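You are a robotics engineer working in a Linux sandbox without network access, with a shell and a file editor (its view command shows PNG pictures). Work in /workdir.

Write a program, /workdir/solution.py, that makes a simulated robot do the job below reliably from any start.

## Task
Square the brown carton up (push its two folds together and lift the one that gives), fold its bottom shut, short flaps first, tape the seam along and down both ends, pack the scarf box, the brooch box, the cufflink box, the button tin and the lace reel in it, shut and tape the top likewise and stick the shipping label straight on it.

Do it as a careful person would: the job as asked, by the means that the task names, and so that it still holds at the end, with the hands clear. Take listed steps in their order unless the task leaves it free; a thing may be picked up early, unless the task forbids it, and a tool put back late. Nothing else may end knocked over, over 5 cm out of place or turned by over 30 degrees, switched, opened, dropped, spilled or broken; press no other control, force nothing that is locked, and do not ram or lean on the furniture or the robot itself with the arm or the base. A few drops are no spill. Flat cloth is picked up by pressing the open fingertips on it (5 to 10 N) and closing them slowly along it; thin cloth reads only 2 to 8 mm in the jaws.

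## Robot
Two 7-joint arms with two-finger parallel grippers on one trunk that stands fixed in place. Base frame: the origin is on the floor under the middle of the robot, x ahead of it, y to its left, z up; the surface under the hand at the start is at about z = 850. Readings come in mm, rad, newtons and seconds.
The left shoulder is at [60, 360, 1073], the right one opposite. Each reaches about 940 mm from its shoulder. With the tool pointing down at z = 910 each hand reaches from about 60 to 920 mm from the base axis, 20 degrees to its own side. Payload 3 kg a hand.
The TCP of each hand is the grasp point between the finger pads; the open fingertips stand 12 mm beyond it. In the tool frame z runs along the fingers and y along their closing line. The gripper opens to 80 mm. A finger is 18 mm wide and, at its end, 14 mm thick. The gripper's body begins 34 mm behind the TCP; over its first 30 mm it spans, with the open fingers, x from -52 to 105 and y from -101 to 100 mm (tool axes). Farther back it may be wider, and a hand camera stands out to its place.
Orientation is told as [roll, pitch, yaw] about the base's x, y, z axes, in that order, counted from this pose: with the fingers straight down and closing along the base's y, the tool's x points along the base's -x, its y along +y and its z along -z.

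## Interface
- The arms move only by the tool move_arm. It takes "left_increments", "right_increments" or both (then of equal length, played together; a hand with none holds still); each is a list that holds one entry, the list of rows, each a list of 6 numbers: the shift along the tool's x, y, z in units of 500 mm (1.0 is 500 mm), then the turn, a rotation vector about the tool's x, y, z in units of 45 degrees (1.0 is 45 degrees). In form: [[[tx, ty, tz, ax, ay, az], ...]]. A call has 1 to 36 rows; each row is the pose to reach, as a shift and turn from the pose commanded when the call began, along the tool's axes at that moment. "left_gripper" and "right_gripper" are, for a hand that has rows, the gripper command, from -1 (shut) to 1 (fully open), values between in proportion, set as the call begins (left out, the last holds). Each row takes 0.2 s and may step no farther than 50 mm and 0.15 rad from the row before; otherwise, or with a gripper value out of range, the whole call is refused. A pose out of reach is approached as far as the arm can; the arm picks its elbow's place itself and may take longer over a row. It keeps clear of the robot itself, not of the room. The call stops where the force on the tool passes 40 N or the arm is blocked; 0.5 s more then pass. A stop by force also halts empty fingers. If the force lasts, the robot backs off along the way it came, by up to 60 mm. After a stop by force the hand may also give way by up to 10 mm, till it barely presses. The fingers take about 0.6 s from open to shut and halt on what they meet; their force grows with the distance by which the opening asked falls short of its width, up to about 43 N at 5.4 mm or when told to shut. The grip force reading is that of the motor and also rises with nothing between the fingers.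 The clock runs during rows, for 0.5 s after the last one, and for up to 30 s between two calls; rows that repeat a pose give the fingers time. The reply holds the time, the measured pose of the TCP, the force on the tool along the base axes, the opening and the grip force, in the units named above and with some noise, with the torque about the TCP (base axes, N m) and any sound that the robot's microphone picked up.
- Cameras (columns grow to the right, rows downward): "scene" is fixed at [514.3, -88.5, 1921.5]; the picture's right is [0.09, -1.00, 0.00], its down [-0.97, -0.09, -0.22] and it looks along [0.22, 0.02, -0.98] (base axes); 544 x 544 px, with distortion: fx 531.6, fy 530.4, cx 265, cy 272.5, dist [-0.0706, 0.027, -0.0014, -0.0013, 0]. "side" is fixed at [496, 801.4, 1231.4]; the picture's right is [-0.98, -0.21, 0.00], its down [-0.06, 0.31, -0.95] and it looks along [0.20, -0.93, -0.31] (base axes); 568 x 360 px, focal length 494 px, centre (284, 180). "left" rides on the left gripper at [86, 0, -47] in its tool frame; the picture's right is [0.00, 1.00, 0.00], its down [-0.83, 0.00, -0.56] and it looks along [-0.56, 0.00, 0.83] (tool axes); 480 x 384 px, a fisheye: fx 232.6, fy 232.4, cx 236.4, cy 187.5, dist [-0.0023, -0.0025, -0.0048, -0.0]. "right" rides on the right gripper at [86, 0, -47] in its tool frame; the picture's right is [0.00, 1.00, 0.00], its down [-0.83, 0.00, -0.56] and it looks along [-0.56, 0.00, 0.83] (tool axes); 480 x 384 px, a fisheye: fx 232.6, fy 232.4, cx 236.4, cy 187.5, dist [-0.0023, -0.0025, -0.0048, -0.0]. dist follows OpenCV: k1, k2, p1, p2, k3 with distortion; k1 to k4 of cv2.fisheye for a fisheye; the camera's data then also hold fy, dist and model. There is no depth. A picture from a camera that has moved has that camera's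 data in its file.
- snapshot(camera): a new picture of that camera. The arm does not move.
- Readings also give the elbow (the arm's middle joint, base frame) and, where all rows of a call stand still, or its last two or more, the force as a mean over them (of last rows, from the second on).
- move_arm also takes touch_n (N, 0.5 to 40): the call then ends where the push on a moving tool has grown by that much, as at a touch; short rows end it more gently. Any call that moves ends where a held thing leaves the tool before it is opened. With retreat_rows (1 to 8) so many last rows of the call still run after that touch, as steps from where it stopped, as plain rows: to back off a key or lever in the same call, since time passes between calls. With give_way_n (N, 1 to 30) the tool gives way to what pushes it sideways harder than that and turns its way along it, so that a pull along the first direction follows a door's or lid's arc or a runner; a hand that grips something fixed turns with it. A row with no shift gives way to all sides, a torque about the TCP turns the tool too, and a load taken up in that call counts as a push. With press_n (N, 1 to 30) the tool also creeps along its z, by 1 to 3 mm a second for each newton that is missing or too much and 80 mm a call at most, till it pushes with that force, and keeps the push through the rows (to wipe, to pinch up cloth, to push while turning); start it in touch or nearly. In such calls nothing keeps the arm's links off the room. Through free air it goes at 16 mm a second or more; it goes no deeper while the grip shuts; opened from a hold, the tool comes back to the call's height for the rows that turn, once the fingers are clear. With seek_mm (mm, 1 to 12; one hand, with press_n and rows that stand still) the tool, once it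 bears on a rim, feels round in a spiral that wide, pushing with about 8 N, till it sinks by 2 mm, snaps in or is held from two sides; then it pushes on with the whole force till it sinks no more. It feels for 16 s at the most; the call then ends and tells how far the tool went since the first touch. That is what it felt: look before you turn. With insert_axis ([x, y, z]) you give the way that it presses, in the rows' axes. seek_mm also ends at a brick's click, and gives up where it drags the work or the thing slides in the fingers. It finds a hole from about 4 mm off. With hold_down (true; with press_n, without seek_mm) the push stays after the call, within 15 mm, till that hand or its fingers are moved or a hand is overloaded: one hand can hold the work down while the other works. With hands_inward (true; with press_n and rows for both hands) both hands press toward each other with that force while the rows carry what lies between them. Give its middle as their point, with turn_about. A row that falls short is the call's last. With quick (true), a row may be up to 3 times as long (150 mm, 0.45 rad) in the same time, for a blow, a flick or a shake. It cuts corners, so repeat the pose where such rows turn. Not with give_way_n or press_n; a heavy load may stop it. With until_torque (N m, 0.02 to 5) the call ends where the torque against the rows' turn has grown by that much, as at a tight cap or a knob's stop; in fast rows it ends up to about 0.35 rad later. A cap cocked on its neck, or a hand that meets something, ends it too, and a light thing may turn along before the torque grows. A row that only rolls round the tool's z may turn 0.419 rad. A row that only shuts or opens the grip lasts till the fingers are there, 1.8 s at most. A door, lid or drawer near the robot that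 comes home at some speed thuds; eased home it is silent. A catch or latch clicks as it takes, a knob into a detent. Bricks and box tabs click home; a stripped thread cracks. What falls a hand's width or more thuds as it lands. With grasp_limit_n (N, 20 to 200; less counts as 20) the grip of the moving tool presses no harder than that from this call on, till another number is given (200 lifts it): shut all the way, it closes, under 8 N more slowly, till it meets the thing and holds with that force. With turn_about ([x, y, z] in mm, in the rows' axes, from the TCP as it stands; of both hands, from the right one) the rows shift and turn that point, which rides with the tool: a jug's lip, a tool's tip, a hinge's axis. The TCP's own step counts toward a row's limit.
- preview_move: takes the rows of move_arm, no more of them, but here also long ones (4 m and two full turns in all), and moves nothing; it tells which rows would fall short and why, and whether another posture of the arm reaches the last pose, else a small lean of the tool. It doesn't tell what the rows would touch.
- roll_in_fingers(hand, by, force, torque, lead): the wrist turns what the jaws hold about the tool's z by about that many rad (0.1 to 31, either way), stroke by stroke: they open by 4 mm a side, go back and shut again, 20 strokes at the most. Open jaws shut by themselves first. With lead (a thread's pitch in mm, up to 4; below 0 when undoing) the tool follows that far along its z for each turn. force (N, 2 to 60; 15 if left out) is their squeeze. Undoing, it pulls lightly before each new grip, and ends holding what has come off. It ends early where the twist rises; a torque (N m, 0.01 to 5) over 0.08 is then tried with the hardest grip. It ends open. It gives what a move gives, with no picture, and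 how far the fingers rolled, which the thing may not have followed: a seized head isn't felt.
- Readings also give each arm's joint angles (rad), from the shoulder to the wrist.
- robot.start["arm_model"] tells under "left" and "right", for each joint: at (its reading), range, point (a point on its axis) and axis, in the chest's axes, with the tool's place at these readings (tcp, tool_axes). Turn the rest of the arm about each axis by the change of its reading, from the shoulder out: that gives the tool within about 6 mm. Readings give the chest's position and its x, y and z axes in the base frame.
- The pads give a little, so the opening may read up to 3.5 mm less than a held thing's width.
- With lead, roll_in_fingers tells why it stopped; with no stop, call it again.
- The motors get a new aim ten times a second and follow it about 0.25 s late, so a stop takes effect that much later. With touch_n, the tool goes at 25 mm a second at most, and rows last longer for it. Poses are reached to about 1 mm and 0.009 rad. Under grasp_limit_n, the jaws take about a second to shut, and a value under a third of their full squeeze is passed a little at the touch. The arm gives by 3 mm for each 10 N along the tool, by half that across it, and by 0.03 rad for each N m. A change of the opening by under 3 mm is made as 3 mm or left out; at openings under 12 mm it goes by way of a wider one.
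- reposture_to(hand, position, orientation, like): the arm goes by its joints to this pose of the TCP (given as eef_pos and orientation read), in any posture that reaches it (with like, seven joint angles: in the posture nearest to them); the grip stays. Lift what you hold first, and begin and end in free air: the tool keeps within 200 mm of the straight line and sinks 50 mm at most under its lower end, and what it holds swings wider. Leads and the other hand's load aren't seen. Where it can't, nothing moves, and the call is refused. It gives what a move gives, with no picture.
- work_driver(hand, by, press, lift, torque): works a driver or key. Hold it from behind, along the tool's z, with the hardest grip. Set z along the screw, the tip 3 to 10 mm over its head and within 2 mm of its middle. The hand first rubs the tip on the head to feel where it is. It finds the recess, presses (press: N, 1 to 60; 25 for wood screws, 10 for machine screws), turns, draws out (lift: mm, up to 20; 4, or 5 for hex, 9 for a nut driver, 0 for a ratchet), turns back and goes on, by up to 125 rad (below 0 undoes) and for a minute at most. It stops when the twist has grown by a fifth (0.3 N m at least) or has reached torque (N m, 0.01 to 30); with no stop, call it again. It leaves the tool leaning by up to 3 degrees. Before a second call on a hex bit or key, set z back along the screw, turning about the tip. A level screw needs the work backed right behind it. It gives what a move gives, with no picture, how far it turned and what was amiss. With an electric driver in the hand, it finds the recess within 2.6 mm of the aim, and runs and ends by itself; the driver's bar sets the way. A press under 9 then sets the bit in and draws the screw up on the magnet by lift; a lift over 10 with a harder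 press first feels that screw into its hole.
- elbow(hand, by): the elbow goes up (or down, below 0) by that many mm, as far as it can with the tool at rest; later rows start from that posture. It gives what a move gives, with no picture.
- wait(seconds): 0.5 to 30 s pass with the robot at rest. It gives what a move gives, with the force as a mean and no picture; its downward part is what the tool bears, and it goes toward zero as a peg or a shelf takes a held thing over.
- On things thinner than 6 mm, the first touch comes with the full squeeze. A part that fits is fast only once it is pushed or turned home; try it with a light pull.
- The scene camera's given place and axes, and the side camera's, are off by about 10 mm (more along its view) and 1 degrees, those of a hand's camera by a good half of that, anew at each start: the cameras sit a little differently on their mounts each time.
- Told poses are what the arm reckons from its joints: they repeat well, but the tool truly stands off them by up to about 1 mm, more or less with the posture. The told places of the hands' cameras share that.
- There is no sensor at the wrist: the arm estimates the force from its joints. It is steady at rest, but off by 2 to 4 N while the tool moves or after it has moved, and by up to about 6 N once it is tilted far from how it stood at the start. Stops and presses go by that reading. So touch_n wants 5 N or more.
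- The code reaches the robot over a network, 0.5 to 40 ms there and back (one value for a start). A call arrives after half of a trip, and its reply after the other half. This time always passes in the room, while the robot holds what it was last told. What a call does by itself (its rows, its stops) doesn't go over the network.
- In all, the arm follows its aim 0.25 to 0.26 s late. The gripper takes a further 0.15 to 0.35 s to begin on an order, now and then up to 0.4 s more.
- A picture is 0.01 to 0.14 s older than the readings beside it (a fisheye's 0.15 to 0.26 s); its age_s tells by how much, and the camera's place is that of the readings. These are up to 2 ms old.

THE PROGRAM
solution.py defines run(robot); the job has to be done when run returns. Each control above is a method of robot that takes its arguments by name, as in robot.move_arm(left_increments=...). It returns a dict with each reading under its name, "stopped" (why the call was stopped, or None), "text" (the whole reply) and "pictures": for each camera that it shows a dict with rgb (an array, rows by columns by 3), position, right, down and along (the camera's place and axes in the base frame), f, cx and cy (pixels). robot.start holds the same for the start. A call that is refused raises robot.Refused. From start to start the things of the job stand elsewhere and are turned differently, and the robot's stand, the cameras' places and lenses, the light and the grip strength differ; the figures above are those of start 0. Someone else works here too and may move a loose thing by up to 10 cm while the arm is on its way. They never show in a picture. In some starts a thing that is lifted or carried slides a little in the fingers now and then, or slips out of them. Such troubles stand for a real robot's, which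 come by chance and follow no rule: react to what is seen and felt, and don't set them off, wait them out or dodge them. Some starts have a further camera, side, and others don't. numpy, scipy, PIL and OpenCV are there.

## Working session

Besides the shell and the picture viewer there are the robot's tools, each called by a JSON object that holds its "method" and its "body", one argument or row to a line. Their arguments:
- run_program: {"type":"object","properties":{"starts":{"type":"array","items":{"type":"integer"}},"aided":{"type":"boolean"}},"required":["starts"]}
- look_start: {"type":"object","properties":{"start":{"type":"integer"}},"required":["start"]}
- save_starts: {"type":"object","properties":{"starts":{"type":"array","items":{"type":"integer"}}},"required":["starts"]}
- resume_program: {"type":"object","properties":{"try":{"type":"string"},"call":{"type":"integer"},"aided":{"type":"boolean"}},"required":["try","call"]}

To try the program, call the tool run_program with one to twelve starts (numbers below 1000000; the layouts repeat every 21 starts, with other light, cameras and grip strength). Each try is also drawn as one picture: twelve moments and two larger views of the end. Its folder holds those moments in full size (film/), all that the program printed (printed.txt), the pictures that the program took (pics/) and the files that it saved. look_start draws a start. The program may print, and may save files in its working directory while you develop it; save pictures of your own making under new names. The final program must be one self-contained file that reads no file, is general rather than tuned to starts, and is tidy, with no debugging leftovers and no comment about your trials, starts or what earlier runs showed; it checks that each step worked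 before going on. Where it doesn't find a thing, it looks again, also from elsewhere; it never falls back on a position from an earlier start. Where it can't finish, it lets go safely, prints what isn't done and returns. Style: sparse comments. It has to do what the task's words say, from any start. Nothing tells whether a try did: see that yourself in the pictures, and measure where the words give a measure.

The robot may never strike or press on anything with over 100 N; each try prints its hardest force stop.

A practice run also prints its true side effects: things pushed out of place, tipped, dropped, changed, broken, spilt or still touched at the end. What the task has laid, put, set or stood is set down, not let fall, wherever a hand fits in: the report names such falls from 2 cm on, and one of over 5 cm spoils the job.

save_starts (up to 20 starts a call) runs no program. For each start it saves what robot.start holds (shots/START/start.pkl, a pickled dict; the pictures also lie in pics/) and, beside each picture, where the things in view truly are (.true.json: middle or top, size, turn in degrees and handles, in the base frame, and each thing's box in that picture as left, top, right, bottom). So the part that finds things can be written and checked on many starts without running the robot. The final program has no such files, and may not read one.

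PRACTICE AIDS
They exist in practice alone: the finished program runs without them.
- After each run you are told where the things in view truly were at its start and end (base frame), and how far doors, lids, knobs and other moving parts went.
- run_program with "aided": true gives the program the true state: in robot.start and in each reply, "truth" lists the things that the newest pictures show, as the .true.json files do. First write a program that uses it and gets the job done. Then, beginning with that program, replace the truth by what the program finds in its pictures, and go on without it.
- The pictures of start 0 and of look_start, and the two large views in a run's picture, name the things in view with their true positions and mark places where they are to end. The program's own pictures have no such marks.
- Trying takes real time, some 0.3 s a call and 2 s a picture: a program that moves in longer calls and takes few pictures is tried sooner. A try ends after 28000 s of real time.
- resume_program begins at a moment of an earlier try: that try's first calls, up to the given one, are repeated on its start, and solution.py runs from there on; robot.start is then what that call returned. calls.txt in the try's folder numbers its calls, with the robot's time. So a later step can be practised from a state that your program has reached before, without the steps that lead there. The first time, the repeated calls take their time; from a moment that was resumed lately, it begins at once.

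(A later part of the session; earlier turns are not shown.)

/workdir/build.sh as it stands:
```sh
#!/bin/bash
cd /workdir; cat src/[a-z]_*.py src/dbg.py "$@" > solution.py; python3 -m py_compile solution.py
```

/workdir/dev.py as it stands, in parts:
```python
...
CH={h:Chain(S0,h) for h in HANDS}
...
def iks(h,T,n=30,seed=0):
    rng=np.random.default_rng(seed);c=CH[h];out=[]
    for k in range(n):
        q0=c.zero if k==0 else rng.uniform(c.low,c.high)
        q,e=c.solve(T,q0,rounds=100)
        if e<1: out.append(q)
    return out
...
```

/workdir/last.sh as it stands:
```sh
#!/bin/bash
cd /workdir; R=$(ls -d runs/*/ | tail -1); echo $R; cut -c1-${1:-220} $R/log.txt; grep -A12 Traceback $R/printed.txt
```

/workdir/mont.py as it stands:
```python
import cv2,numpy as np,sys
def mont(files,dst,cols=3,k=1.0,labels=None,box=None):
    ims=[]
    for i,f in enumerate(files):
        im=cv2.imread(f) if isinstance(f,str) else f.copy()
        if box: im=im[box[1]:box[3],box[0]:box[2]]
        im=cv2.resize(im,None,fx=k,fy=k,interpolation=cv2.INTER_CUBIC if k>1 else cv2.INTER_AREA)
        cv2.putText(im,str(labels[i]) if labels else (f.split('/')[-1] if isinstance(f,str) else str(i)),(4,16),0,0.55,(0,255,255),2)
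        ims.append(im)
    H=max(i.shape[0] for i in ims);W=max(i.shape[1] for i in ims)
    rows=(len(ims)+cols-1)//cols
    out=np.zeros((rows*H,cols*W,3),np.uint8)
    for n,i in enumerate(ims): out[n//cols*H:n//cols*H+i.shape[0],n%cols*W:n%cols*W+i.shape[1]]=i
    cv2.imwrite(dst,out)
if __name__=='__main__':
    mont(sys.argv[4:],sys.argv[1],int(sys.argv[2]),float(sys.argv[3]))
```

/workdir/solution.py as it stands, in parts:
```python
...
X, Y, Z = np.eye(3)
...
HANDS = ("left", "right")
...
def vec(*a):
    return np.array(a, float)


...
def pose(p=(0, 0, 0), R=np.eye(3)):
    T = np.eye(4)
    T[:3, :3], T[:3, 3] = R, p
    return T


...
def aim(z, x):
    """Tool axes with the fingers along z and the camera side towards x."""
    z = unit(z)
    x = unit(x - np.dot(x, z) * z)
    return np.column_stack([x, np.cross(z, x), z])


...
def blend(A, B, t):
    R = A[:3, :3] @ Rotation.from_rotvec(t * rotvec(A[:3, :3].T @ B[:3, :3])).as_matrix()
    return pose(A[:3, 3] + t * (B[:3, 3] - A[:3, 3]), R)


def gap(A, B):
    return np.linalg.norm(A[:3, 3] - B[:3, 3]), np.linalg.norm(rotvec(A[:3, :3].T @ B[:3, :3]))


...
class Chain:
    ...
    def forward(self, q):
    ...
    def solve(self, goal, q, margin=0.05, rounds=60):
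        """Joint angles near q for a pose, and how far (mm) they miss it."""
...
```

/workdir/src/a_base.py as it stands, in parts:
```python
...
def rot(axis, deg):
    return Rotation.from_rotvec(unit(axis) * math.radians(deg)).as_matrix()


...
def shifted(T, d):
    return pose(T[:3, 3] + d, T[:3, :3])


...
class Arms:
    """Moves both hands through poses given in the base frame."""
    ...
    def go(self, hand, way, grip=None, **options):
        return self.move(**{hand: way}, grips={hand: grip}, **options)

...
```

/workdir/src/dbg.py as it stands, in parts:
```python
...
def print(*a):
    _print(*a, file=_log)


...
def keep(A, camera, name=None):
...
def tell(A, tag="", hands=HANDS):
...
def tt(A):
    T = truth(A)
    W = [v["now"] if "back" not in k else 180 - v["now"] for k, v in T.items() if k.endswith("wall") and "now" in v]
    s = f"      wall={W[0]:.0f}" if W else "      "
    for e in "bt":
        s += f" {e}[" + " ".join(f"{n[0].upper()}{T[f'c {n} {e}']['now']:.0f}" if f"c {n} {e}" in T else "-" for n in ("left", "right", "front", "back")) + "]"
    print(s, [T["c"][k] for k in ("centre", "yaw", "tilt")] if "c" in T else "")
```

```bash
cd /workdir; ./last.sh; R=$(ls -d runs/*/ | tail -1); python3 mont.py v/a.png 3 1 $R/p0[2-6]*.png
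```

```text
runs/010_start2/
[in] t=33.8 | l [728 111 863] e7.5/0.01 F[ 1.2 12.2  0.7] w0.0 | r [ 694 -279  867] e7.3/0.01 F[ -3.4 -11.6  -0.5] w0.0
[-113.5    1.3    2.4] [255.2   1.    9.1]
[5] t=35.5 | l [728 111 863] e7.0/0.01 F[ 1.3 11.2  0.3] w0.0 | r [ 693 -279  875] e6.4/0.01 F[ -1.5 -10.6  -1.2] w0.0
      wall=5 b[L0 R-0 F0 -] t[L0 - F0 B0] [[716.0, -9.0, 852.0], -95.0, 0]
[10] t=37.9 | l [728 110 863] e6.4/0.01 F[ 1.1 10.2  0.1] w0.0 | r [ 694 -278  889] e5.5/0.00 F[-2.  -9.4 -1.7] w0.0
      wall=10 b[L0 R-0 F0 -] t[L0 - F0 B0] [[716.0, -9.0, 852.0], -95.0, 0]
[15] t=40.2 | l [727 109 863] e5.5/0.01 F[1.  8.9 0. ] w0.0 | r [ 693 -277  901] e5.8/0.01 F[-2.1 -7.6 -1.9] w0.0
      wall=13 b[L0 R-0 F0 -] t[L0 - F0 B0] [[716.0, -10.0, 853.0], -95.0, 1]
[20] t=42.5 | l [727 109 863] e5.1/0.01 F[ 1.1  7.9 -0.3] w0.0 | r [ 694 -273  914] e4.6/0.00 F[-2.3 -7.9 -1.5] w0.0
      wall=20 b[L0 R-0 F0 -] t[L0 - F0 B0] [[716.0, -11.0, 852.0], -95.0, 0]
[-111.     0.8    2.3] [249.4   1.1  55.5]
[25] t=44.6 | l [728 114 865] e4.9/0.01 F[1.6 6.3 0. ] w0.0 | r [ 695 -267  913] e5.0/0.00 F[-3.7 -6.1 -0.5] w0.0
      wall=22 b[L0 R-0 F0 -] t[L0 - F0 B0] [[716.0, -5.0, 852.0], -95.0, 0]
[35] t=46.5 | l [727 114 865] e5.0/0.01 F[1.7 6.5 0. ] w0.0 | r [ 696 -256  936] e5.8/0.01 F[-2.3 -6.3 -0.5] w0.0
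      wall=32 b[L0 R-0 F0 -] t[L0 - F0 B0] [[716.0, -5.0, 852.0], -95.0, 0]
[45] t=49.5 | l [728 115 865] e5.5/0.01 F[1.5 7.1 0.2] w0.0 | r [ 697 -242  955] e6.6/0.00 F[-2.7 -6.6  1.7] w0.0
      wall=41 b[L0 R-0 F0 -] t[L0 - F0 -] [[716.0, -5.0, 852.0], -95.0, 0]
[60] t=52.0 | l [728 119 866] e4.0/0.01 F[0.7 7.7 1.5] w0.0 | r [ 700 -215  978] e7.3/0.01 F[-3.8 -8.2  1.3] w0.0
      wall=53 b[L0 R-0 - -] t[L0 - F0 B0] [[717.0, -1.0, 852.0], -95.0, 0]
[70] t=53.9 | l [730 130 871] e5.4/0.02 F[-1.   4.2 11.1] w0.0 | r [ 702 -194  990] e8.9/0.01 F[ -3.7 -10.9   5.1] w0.0
      wall=62 b[L0 R-0 - -] t[L0 - - B0] [[717.0, 0.0, 852.0], -95.0, 0]
[80] t=55.8 | l [731 143 870] e5.5/0.02 F[1.5 5.  8.6] w0.0 | r [ 704 -171 1000] e11.0/0.01 F[-2.5 -8.5 10.4] w0.0
      wall=72 b[L0 R-0 - -] t[L0 - - B0] [[717.0, 0.0, 852.0], -95.0, 0]
[90] t=58.7 | l [731 155 869] e4.4/0.02 F[1.9 3.7 5.2] w0.0 | r [ 707 -146 1007] e13.4/0.01 F[-3.6 -6.3 16.2] w0.0
      wall=82 b[L0 R-0 - -] t[L0 R-0 - -] [[717.0, 0.0, 852.0], -95.0, 0]
[95] t=60.2 | l [732 161 868] e3.5/0.01 F[1.6 3.2 3. ] w0.0 | r [ 708 -132 1009] e14.9/0.01 F[-2.1 -3.4 19.3] w0.0
      wall=87 b[L0 R-0 - -] t[L0 R-0 - -] [[717.0, 0.0, 852.0], -95.0, 0]
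[100] t=61.7 | l [732 167 868] e2.8/0.02 F[0.8 4.6 3.2] w0.0 | r [ 709 -119 1009] e15.9/0.02 F[-2.1 -3.2 21.9] w0.0
      wall=92 b[L0 R-0 - -] t[L0 R-0 - -] [[717.0, 0.0, 852.0], -95.0, 0]
[off] t=63.7 | l [733 173 866] e8.2/0.05 F[ 1.5 12.9 -0.3] w0.0 | r [ 711 -102 1008] e14.6/0.01 F[-3.6 -9.4 17.5] w0.0
      wall=100 b[L0 R-0 - -] t[L0 R-0 - -] [[717.0, -3.0, 852.0], -95.0, 0]
[off] t=65.6 | l [732 166 867] e1.4/0.01 F[2.7 2.8 1.3] w0.0 | r [ 709 -121 1008] e16.0/0.02 F[-0.3  2.  23. ] w0.0
      wall=93 b[L0 R-0 - -] t[L0 R-0 - -] [[717.0, -4.0, 852.0], -95.0, 0]
[off] t=67.5 | l [731 164 866] e0.4/0.00 F[ 2.6  0.9 -0.1] w0.0 | r [ 705 -142  986] e0.9/0.00 F[-3.1  3.1 -1.5] w0.0
      wall=70 b[L0 R-0 - -] t[L0 R-0 - -] [[719.0, 15.0, 861.0], -95.0, 5]
[off] t=70.4 | l [731 164 866] e0.4/0.00 F[ 2.4  0.4 -0.3] w0.0 | r [ 702 -183  960] e0.6/0.00 F[-2.1  4.  -2.5] w0.0
      wall=52 b[L0 R-0 - -] t[L0 R-0 - -] [[720.0, 27.0, 852.0], -95.0, 0]
      wall=52 b[L0 R-0 - -] t[L0 R-0 - -] [[720.0, 27.0, 852.0], -95.0, 0]
```

View /workdir/v/a.png

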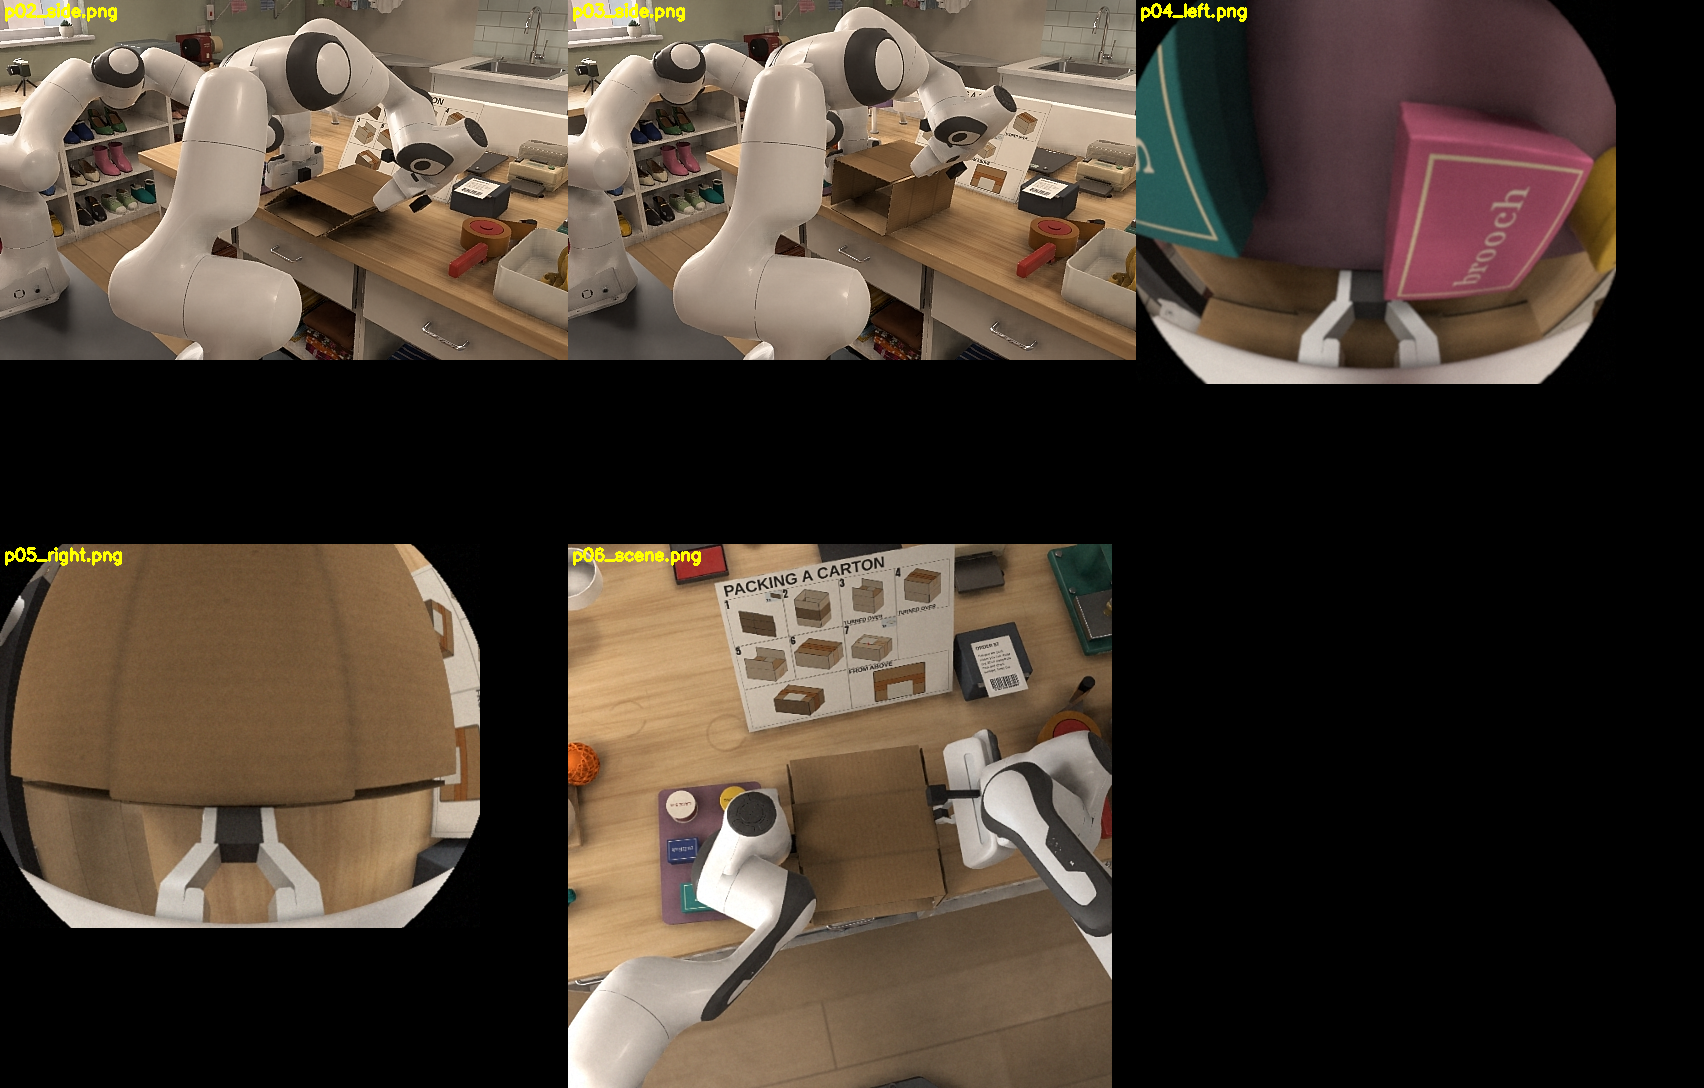

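```bash
cd /workdir; grep -n " 63.7" runs/010_start2/calls.txt; cat > exp/e3.py <<'E'


def run(robot):
    A = Arms(robot)
    keep(A, "scene")
    u = rot(Z, -95) @ X
    v = np.cross(Z, u)
    A.go("right", [shifted(A.cmd["right"], 4*Z+2*u)], step=2, hold=2); tell(A); tt(A)
    for k in range(5):
        A.go("right", [shifted(A.cmd["right"], 3*Z+8*u)], step=3, hold=2); tell(A); tt(A)
    A.go("right", [shifted(A.cmd["right"], 30*Z+80*u)], step=5, hold=2); tell(A); tt(A)
    for k in range(3):
        A.last = robot.wait(seconds=5); tt(A)
    keep(A, "side")
E
./build.sh exp/e3.py
```

```text
39:39 63.7 s move_arm
```

{"method": "resume_program", "body": {
  "try": "010_start2",
  "call": 39,
  "aided": true
}}

```text
start 2: the program ran to its end; ended at 94 s after 12 calls; force stops 0; side effects: none; picture: runs/011_start2/film.png
truly, at the start (base frame, mm): brown carton middle [715.0, -15.0, 852.0], turned -95.0 degrees; scarf box middle [686.0, 278.0, 872.0], turned 83.0 degrees; brown carton inside top [671.0, -11.0, 928.0], turned -95.0 degrees; brooch box middle [765.0, 220.0, 871.0], turned 83.0 degrees; cufflink box middle [776.0, 315.0, 873.0], turned 83.0 degrees; button tin middle [847.0, 210.0, 873.0], turned 83.0 degrees; lace reel middle [859.0, 305.0, 873.0], turned 83.0 degrees; shipping label middle [984.0, -318.0, 925.0], turned -89.0 degrees; brown carton back bottom flap middle [615.0, -157.0, 861.0], turned to 0.0 degrees (shut 90.0, open 0.0); brown carton right bottom flap middle [616.0, -192.0, 854.0], turned to -0.0 degrees (shut 90.0, open 0.0); brown carton back wall middle [703.0, -164.0, 861.0], turned to 178.0 degrees (shut 90.0, open 0.0); brown carton right wall middle [701.0, -199.0, 854.0], turned to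 2.0 degrees (shut 90.0, open 0.0); brown carton front bottom flap middle [627.0, -8.0, 852.0], turned to 0.0 degrees (shut 90.0, open 0.0); brown carton left bottom flap middle [633.0, 27.0, 858.0], turned to 0.0 degrees (shut 90.0, open 0.0); brown carton back top flap middle [792.0, -171.0, 861.0], turned to 0.0 degrees (shut 90.0, open 0.0); brown carton left wall middle [718.0, 20.0, 858.0], turned to 2.0 degrees (shut 90.0, open 0.0)
truly, at the end (base frame, mm): brown carton middle [717.0, 17.0, 852.0], turned -95.0 degrees; scarf box middle [688.0, 283.0, 872.0], turned 82.0 degrees; brown carton inside top [673.0, 21.0, 928.0], turned -95.0 degrees; brooch box middle [766.0, 225.0, 871.0], turned 82.0 degrees; cufflink box middle [778.0, 320.0, 873.0], turned 82.0 degrees; button tin middle [848.0, 214.0, 873.0], turned 82.0 degrees; lace reel middle [860.0, 309.0, 873.0], turned 82.0 degrees; shipping label middle [984.0, -318.0, 925.0], turned -89.0 degrees; brown carton left wall middle [723.0, 77.0, 910.0], turned to 47.3 degrees (shut 90.0, open 0.0); order board middle [772.0, 272.0, 854.0], turned 82.0 degrees; brown carton left top flap middle [807.0, 70.0, 910.0], turned to 0.0 degrees (shut 90.0, open 0.0); brown carton left bottom flap middle [638.0, 84.0, 910.0], turned to 0.0 degrees (shut 90.0, open 0.0); brown carton back wall middle [709.0, -84.0, 966.0], turned to 132.7 degrees (shut 90.0, open 0.0); brown carton right wall middle [703.0, -145.0, 908.0], turned to 47.3 degrees (shut 90.0, open 0.0); brown carton front top flap middle [806.0, 9.0, 852.0], turned to 0.0 degrees (shut 90.0, open 0.0); brown carton front bottom flap middle [629.0, 24.0, 852.0], turned to 0.0 degrees (shut 90.0, open 0.0)
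truly, parts that move: brown carton back bottom flap turns from 90 (shut) to 0 (open) degrees: 0 at the start, 0 to 0 on the way, 0 at the end; brown carton right bottom flap turns from 90 (shut) to 0 (open) degrees: -0 at the start, -0 to -0 on the way, -0 at the end; brown carton back wall turns from 90 (shut) to 0 (open) degrees: 178 at the start, 79.9 to 178 on the way, 132.7 at the end; brown carton right wall turns from 90 (shut) to 0 (open) degrees: 2 at the start, 2 to 100.1 on the way, 47.3 at the end; brown carton front bottom flap turns from 90 (shut) to 0 (open) degrees: 0 at the start, 0 to 0 on the way, 0 at the end; brown carton left bottom flap turns from 90 (shut) to 0 (open) degrees: 0 at the start, 0 to 0 on the way, 0 at the end; brown carton back top flap turns from 90 (shut) to 0 (open) degrees: 0 at the start, 0 to 0 on the way, 0 at the end; brown carton left wall turns from 90 (shut) to 0 (open) degrees: 2 at the start, 2 to 100.1 on the way, 47.3 at the end
```

```bash
cd /workdir; ./last.sh
```

```text
runs/011_start2/
[] t=65.3 | l [734 172 865] e0.6/0.01 F[ 1.9 12.3 -0.3] w0.0 | r [ 711 -104 1008] e4.0/0.01 F[-3.4 -7.5 11.6] w0.0
      wall=100 b[L0 R-0 - -] t[L0 R-0 - -] [[717.0, -4.0, 852.0], -95.0, 0]
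[] t=66.8 | l [733 169 866] e3.6/0.02 F[0.9 8.9 0. ] w0.0 | r [ 710 -109 1008] e7.7/0.01 F[-1.1 -2.7  6.4] w0.0
      wall=99 b[L0 R-0 - -] t[L0 R-0 - -] [[716.0, -8.0, 852.0], -95.0, 0]
[] t=68.3 | l [732 166 866] e6.5/0.03 F[0.7 3.9 1.8] w0.0 | r [ 708 -114 1009] e10.7/0.01 F[-0.6  1.1  3. ] w0.0
      wall=98 b[L0 R-0 - -] t[L0 R-0 - -] [[715.0, -10.0, 852.0], -95.0, 0]
[] t=69.8 | l [732 164 866] e8.5/0.05 F[1.  0.4 0.5] w0.0 | r [ 707 -121 1009] e13.5/0.01 F[-2.1  3.2  0.8] w0.0
      wall=95 b[L0 R-0 - -] t[L0 R-0 - -] [[715.0, -9.0, 852.0], -96.0, 0]
[] t=71.3 | l [732 164 866] e8.5/0.04 F[1.  0.7 0.9] w0.0 | r [ 707 -130 1012] e13.7/0.01 F[-2.8  3.  -1.8] w0.0
      wall=86 b[L0 R-0 - -] t[L0 R-0 - -] [[717.0, 3.0, 852.0], -95.0, 0]
[] t=72.8 | l [732 164 866] e8.5/0.04 F[0.9 0.3 0.7] w0.0 | r [ 706 -138 1015] e13.5/0.02 F[-2.3  3.2 -1.5] w0.0
      wall=74 b[L0 R-0 - -] t[L0 R-0 - -] [[717.0, 16.0, 852.0], -95.0, 0]
[] t=77.3 | l [732 164 866] e8.4/0.05 F[1.  0.1 0.3] w0.0 | r [ 700 -217 1046] e12.7/0.02 F[-1.8  5.6 -2.8] w0.0
      wall=47 b[L0 - F0 -] t[L0 - F0 -] [[717.0, 17.0, 852.0], -95.0, 0]
      wall=47 b[L0 - F0 -] t[L0 - F0 -] [[717.0, 17.0, 852.0], -95.0, 0]
      wall=47 b[L0 - F0 -] t[L0 - F0 -] [[717.0, 17.0, 852.0], -95.0, 0]
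      wall=47 b[L0 - F0 -] t[L0 - F0 -] [[717.0, 17.0, 852.0], -95.0, 0]
```

```bash
cd /workdir
cat >> dev.py <<'E'
for _c in CH.values(): _c.low[3]=0.47
def track(h,path,q,margin=0.05):
    out=[];worst=0
    for T in path:
        q,e=CH[h].solve(T,q,margin);out.append(q);worst=max(worst,e)
    return np.array(out),worst
def dense(way,step=25,turn=0.15):
    out=[way[0]]
    for a,b in zip(way,way[1:]):
        d,t=gap(a,b);n=max(1,int(max(d/step,t/turn))+1);out+=[blend(a,b,(k+1)/n) for k in range(n)]
    return out
def elbow(h,q): return CH[h].forward(q)[1][3]
def families(h,way,n=40,zmin=1200):
    P=dense(way);res=[]
    for q in iks(h,P[0],n):
        Q,w=track(h,P,q)
        ez=min(elbow(h,x)[2] for x in Q[::4])
        if ez<zmin: continue
        m=np.minimum(Q-CH[h].low,CH[h].high-Q).min(0)
        res.append((w>1,-m.min(),w,Q[0],Q[-1],m.argmin()+1,elbow(h,Q[0])))
    res.sort(key=lambda r:r[:2])
    for r in res[:4]: print(h,'miss %.0f margin %.2f j%d'%(r[2],-r[1],r[5]),r[3],r[4],r[6].round())
E
python3 - <<'E'
exec(open('/workdir/dev.py').read())
def pinch(h,c,half,tilt,roll):
    s=1 if h=='left' else -1
    R=aim(-s*Y,Z); R=rot(Y,roll)@R
    R=R@rot(Y,tilt)
    return pose(c+s*half*Y-R@vec(0,0,12),R)
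print('stand up')
for h in HANDS:
  for r0 in (-45,135):
    print(r0);families(h,[pinch(h,vec(730,-80,z),114,t,r0+r) for z,t,r in((950,-15 if r0<0 else 15,0),(1020,0,0),(1020,0,45),(1020,0,90),(975,0,90))],20)
print('flip')
for h in HANDS:
  for sg in (1,-1):
    print(sg);families(h,[pinch(h,vec(730,-80,z),78,t,180+sg*r) for z,t,r in((950,20,0),(1020,0,0),(1020,0,60),(1020,0,120),(1020,0,180),(925,-20,180))],20)
print('tape')
def gun(p,al,cam,yaw=0):
    Rg=rot(Z,yaw)@rot(Y,al)@np.column_stack([X,Z,-Y])
    G=pose(p-Rg@vec(142,-47,0),Rg)
    return G@pose(vec(-48,-16,0),aim(-Z,cam*X))
for cam in (-1,1):
  for yaw in (0,-20):
    d=rot(Z,yaw)@X;c=vec(730,-80,0)
    print(cam,yaw);families('right',[gun(c+s*d+z*Z,al,cam,yaw) for s,z,al in((125,975,100),(125,1040,100),(0,1040,80),(-125,1040,40),(-125,900,30),(-125,900,70))],20)
E
```

```text
stand up
-45
left miss 0 margin 0.43 j7 [ 0.08  0.68  0.19  1.7   1.66  1.06 -0.04] [0.01 0.79 0.22 1.55 1.57 1.35 1.59] [ 320.  324. 1268.]
left miss 0 margin 0.40 j7 [ 0.69  0.75 -0.57  1.72  2.    1.4   0.04] [ 0.49  0.82 -0.42  1.56  1.92  1.63  1.63] [ 294.  225. 1256.]
left miss 0 margin 0.36 j7 [ 0.89  0.87 -0.83  1.73  2.16  1.54  0.1 ] [ 0.63  0.88 -0.62  1.57  2.05  1.73  1.66] [ 283.  184. 1234.]
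135
left miss 0 margin 0.57 j7 [ 0.79  0.8  -0.69  1.72  2.07  1.46 -3.08] [ 0.56  0.85 -0.51  1.57  1.98  1.68 -1.5 ] [ 289.  206. 1247.]
left miss 0 margin 0.51 j7 [ 0.49  0.69 -0.31  1.71  1.88  1.28 -3.14] [ 0.33  0.79 -0.21  1.56  1.81  1.54 -1.54] [ 304.  260. 1266.]
left miss 0 margin 0.13 j1 [ 2.66 -0.95 -2.19  1.71  1.18  0.65 -3.12] [ 2.74 -0.97 -2.34  1.56  1.18  1.04 -1.51] [ 343.  433. 1218.]
-45
right miss 0 margin 0.44 j7 [-0.1   0.63  0.07  1.77  1.52  1.31 -0.04] [-0.14  0.76  0.07  1.59  1.47  1.6   1.58] [ 312. -379. 1280.]
right miss 0 margin 0.40 j7 [ 0.69  0.89 -0.92  1.79  2.03  1.8   0.04] [ 0.44  0.9  -0.71  1.6   1.93  1.98  1.62] [ 315. -235. 1234.]
right miss 0 margin 0.38 j7 [ 0.76  0.97 -1.02  1.8   2.12  1.87  0.07] [ 0.49  0.94 -0.79  1.6   1.99  2.03  1.64] [ 315. -215. 1218.]
135
right miss 0 margin 0.47 j7 [ 0.3   0.67 -0.41  1.77  1.73  1.51 -3.18] [ 0.16  0.79 -0.33  1.59  1.68  1.78 -1.56] [ 314. -317. 1274.]
right miss 0 margin 0.46 j7 [ 0.18  0.65 -0.27  1.77  1.67  1.45 -3.18] [ 0.08  0.77 -0.21  1.59  1.62  1.73 -1.56] [ 314. -335. 1277.]
flip
1
left miss 0 margin 0.95 j2 [ 0.32  0.74 -0.05  1.52  1.49  1.16 -2.18] [0.28 0.78 0.01 1.51 1.47 1.13 0.93] [ 321.  278. 1252.]
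left miss 0 margin 0.93 j2 [ 0.59  0.78 -0.41  1.52  1.68  1.32 -2.18] [ 0.47  0.8  -0.26  1.51  1.62  1.25  0.92] [ 308.  235. 1245.]
left miss 0 margin 0.05 j3 [-2.49 -0.8   2.64  1.52  1.73  1.36 -2.18] [-2.55 -0.83  2.72  1.51  1.71  1.33  0.93] [ 305.  224. 1241.]
-1
1
right miss 0 margin 1.02 j2 [ 0.02  0.67  0.01  1.63  1.31  1.32 -2.26] [ 0.04  0.71 -0.02  1.62  1.34  1.32  0.85] [ 320. -355. 1271.]
right miss 0 margin 0.97 j2 [ 0.41  0.73 -0.5   1.62  1.57  1.54 -2.28] [ 0.34  0.75 -0.4   1.61  1.54  1.49  0.83] [ 319. -291. 1260.]
right miss 0 margin 0.05 j1 [-2.67 -0.76  2.55  1.62  1.62  1.58 -2.28] [-2.69 -0.79  2.59  1.61  1.62  1.57  0.83] [ 319. -279. 1255.]
-1
tape
-1 0
-1 -20
1 0
1 -20
```

```bash
cd /workdir; ls; cat src/a_base.py; cat src/dbg.py; cat build.sh last.sh
```

```text
__pycache__
build.sh
dev.py
exp
last.sh
mont.py
pics
runs
shots
solution.py
src
start0
up.py
v
import math

import cv2
import numpy as np
from scipy.optimize import least_squares
from scipy.spatial.transform import Rotation, Slerp

X, Y, Z = np.eye(3)
DOWN = np.diag([-1.0, 1.0, -1.0])
HANDS = ("left", "right")


class Failed(Exception):
    pass


def vec(*a):
    return np.array(a, float)


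def unit(v):
    return np.asarray(v, float) / np.linalg.norm(v)


def rot(axis, deg):
    return Rotation.from_rotvec(unit(axis) * math.radians(deg)).as_matrix()


def rotvec(R):
    return Rotation.from_matrix(R).as_rotvec()


def wrap(deg, period=360.0):
    return (deg + period / 2) % period - period / 2


def pose(p=(0, 0, 0), R=np.eye(3)):
    T = np.eye(4)
    T[:3, :3], T[:3, 3] = R, p
    return T


def inv(T):
    return pose(-T[:3, :3].T @ T[:3, 3], T[:3, :3].T)


def apply(T, pts):
    return np.asarray(pts, float) @ T[:3, :3].T + T[:3, 3]


def shifted(T, d):
    return pose(T[:3, 3] + d, T[:3, :3])


def aim(z, x):
    """Tool axes with the fingers along z and the camera side towards x."""
    z = unit(z)
    x = unit(x - np.dot(x, z) * z)
    return np.column_stack([x, np.cross(z, x), z])


def turned(T, point, axis, deg):
    R = rot(axis, deg)
    return pose(point - R @ point, R) @ T


def blend(A, B, t):
    R = A[:3, :3] @ Rotation.from_rotvec(t * rotvec(A[:3, :3].T @ B[:3, :3])).as_matrix()
    return pose(A[:3, 3] + t * (B[:3, 3] - A[:3, 3]), R)


def gap(A, B):
    return np.linalg.norm(A[:3, 3] - B[:3, 3]), np.linalg.norm(rotvec(A[:3, :3].T @ B[:3, :3]))


class Arms:
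    """Moves both hands through poses given in the base frame."""

    def __init__(self, robot):
        self.robot = robot
        self.last = robot.start
        self.cmd = {h: self.at(h) for h in HANDS}

    def at(self, hand):
        R = Rotation.from_euler("xyz", self.last[hand + "_orientation"]).as_matrix()
        return pose(self.last[hand + "_eef_pos"], R @ DOWN)

    def force(self, hand):
        return np.array(self.last[hand + "_force"])

    def width(self, hand):
        return self.last[hand + "_grip_width"]

    def joints(self, hand):
        return np.array(self.last[hand + "_joint angles"])

    def sync(self, *hands):
        for h in hands or HANDS:
            self.cmd[h] = self.at(h)

    def play(self, rows, grips=None, **options):
        args = dict(options)
        for h, poses in rows.items():
            back = inv(self.cmd[h])
            steps = [back @ T for T in poses]
            args[h + "_increments"] = [[[*map(float, S[:3, 3] / 500), *map(float, rotvec(S[:3, :3]) / (math.pi / 4))]
                                        for S in steps]]
            if grips and grips.get(h) is not None:
                args[h + "_gripper"] = float(np.clip(grips[h] / 40 - 1, -1, 1))
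        self.last = self.robot.move_arm(**args)
        short = [h for h in rows if h + " hand out of reach" in self.last["text"]]
        for h, poses in rows.items():
            self.cmd[h] = self.at(h) if self.last["stopped"] or h in short else poses[-1]
        return self.last["stopped"] or ("out of reach" if short else None)

    def move(self, left=None, right=None, step=40.0, turn=0.13, grips=None, hold=0, **options):
        """Goes through the given poses; returns why it stopped, or None."""
        ways = {h: [w] if isinstance(w, np.ndarray) else list(w)
                for h, w in zip(HANDS, (left, right)) if w is not None}
        count = max(map(len, ways.values()))
        ways = {h: [self.cmd[h]] + w + w[-1:] * (count - len(w)) for h, w in ways.items()}
        rows = {h: [] for h in ways}
        for i in range(count):
            gaps = [gap(w[i], w[i + 1]) for w in ways.values()]
            n = max(1, *(math.ceil(max(d / step, a / turn) - 1e-6) for d, a in gaps))
            for h, w in ways.items():
                rows[h] += [blend(w[i], w[i + 1], (k + 1) / n) for k in range(n)]
        rows = {h: r + r[-1:] * hold for h, r in rows.items()}
        total = len(next(iter(rows.values())))
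        for i in range(0, total, 36):
            stop = self.play({h: r[i:i + 36] for h, r in rows.items()}, grips if i == 0 else None, **options)
            if stop:
                return stop
        return None

    def go(self, hand, way, grip=None, **options):
        return self.move(**{hand: way}, grips={hand: grip}, **options)

    def grip(self, hand, width, **options):
        self.go(hand, self.cmd[hand], grip=width, hold=3, **options)
        return self.width(hand)

    def reposture(self, hand, T, like=None):
        angles = Rotation.from_matrix(T[:3, :3] @ DOWN).as_euler("xyz")
        args = {} if like is None else {"like": [float(q) for q in like]}
        self.last = self.robot.reposture_to(hand=hand, position=T[:3, 3].tolist(), orientation=angles.tolist(), **args)
        self.sync(hand)

    def look(self, camera):
        return self.robot.snapshot(camera=camera)["pictures"][camera]


import pickle, time
np.set_printoptions(precision=1, suppress=True, linewidth=200)
_n = [0]
_log = open("log.txt", "w", buffering=1)
_print = print


def print(*a):
    _print(*a, file=_log)


def cam_pose(target, dist, az, el, roll=0):
    d = vec(math.cos(math.radians(el))*math.cos(math.radians(az)), math.cos(math.radians(el))*math.sin(math.radians(az)), -math.sin(math.radians(el)))
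    c = target - d*dist
    h = vec(math.cos(math.radians(az)), math.sin(math.radians(az)), 0)
    side = rot(d, roll) @ np.cross(Z, h)
    z = rot(side, 34.1) @ d
    R = aim(z, rot(side, 90) @ z)
    return pose(c - R @ vec(86, 0, -47), R)


def keep(A, camera, name=None):
    r = A.robot.snapshot(camera=camera)
    pic = r["pictures"][camera]
    _n[0] += 1
    name = f"p{_n[0]:02d}_{name or camera}"
    A.truth = r.get("truth")
    pickle.dump({"pic": pic, "truth": r.get("truth"), "state": {k: v for k, v in A.last.items() if k != "pictures"}}, open(name + ".pkl", "wb"))
    cv2.imwrite(name + ".png", pic["rgb"][:, :, ::-1])
    return pic


def truth(A):
    return {t["name"].replace("brown carton", "c").replace("bottom", "b").replace("top", "t").replace(" flap", ""): t for t in (A.last.get("truth") or [])}


def tell(A, tag="", hands=HANDS):
    s = f"[{tag}] t={A.last['clock']:.1f}" + (f" STOP={A.last['stopped'][11:70]}" if A.last['stopped'] else "")
    for h in hands:
        d = A.at(h)[:3, 3] - A.cmd[h][:3, 3]
        s += f" | {h[0]} {A.at(h)[:3, 3].round().astype(int)} e{np.linalg.norm(d):.1f}/{gap(A.at(h), A.cmd[h])[1]:.2f} F{A.force(h)} w{A.width(h):.1f}"
    for line in A.last["text"].split("\n"):
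        if not line.startswith(("clock", "left_", "right_", "chest", "right joints", "left joints", "stopped")): s += " // " + line
    print(s)


def tt(A):
    T = truth(A)
    W = [v["now"] if "back" not in k else 180 - v["now"] for k, v in T.items() if k.endswith("wall") and "now" in v]
    s = f"      wall={W[0]:.0f}" if W else "      "
    for e in "bt":
        s += f" {e}[" + " ".join(f"{n[0].upper()}{T[f'c {n} {e}']['now']:.0f}" if f"c {n} {e}" in T else "-" for n in ("left", "right", "front", "back")) + "]"
    print(s, [T["c"][k] for k in ("centre", "yaw", "tilt")] if "c" in T else "")
#!/bin/bash
cd /workdir; cat src/[a-z]_*.py src/dbg.py "$@" > solution.py; python3 -m py_compile solution.py
#!/bin/bash
cd /workdir; R=$(ls -d runs/*/ | tail -1); echo $R; cut -c1-${1:-220} $R/log.txt; grep -A12 Traceback $R/printed.txt
```

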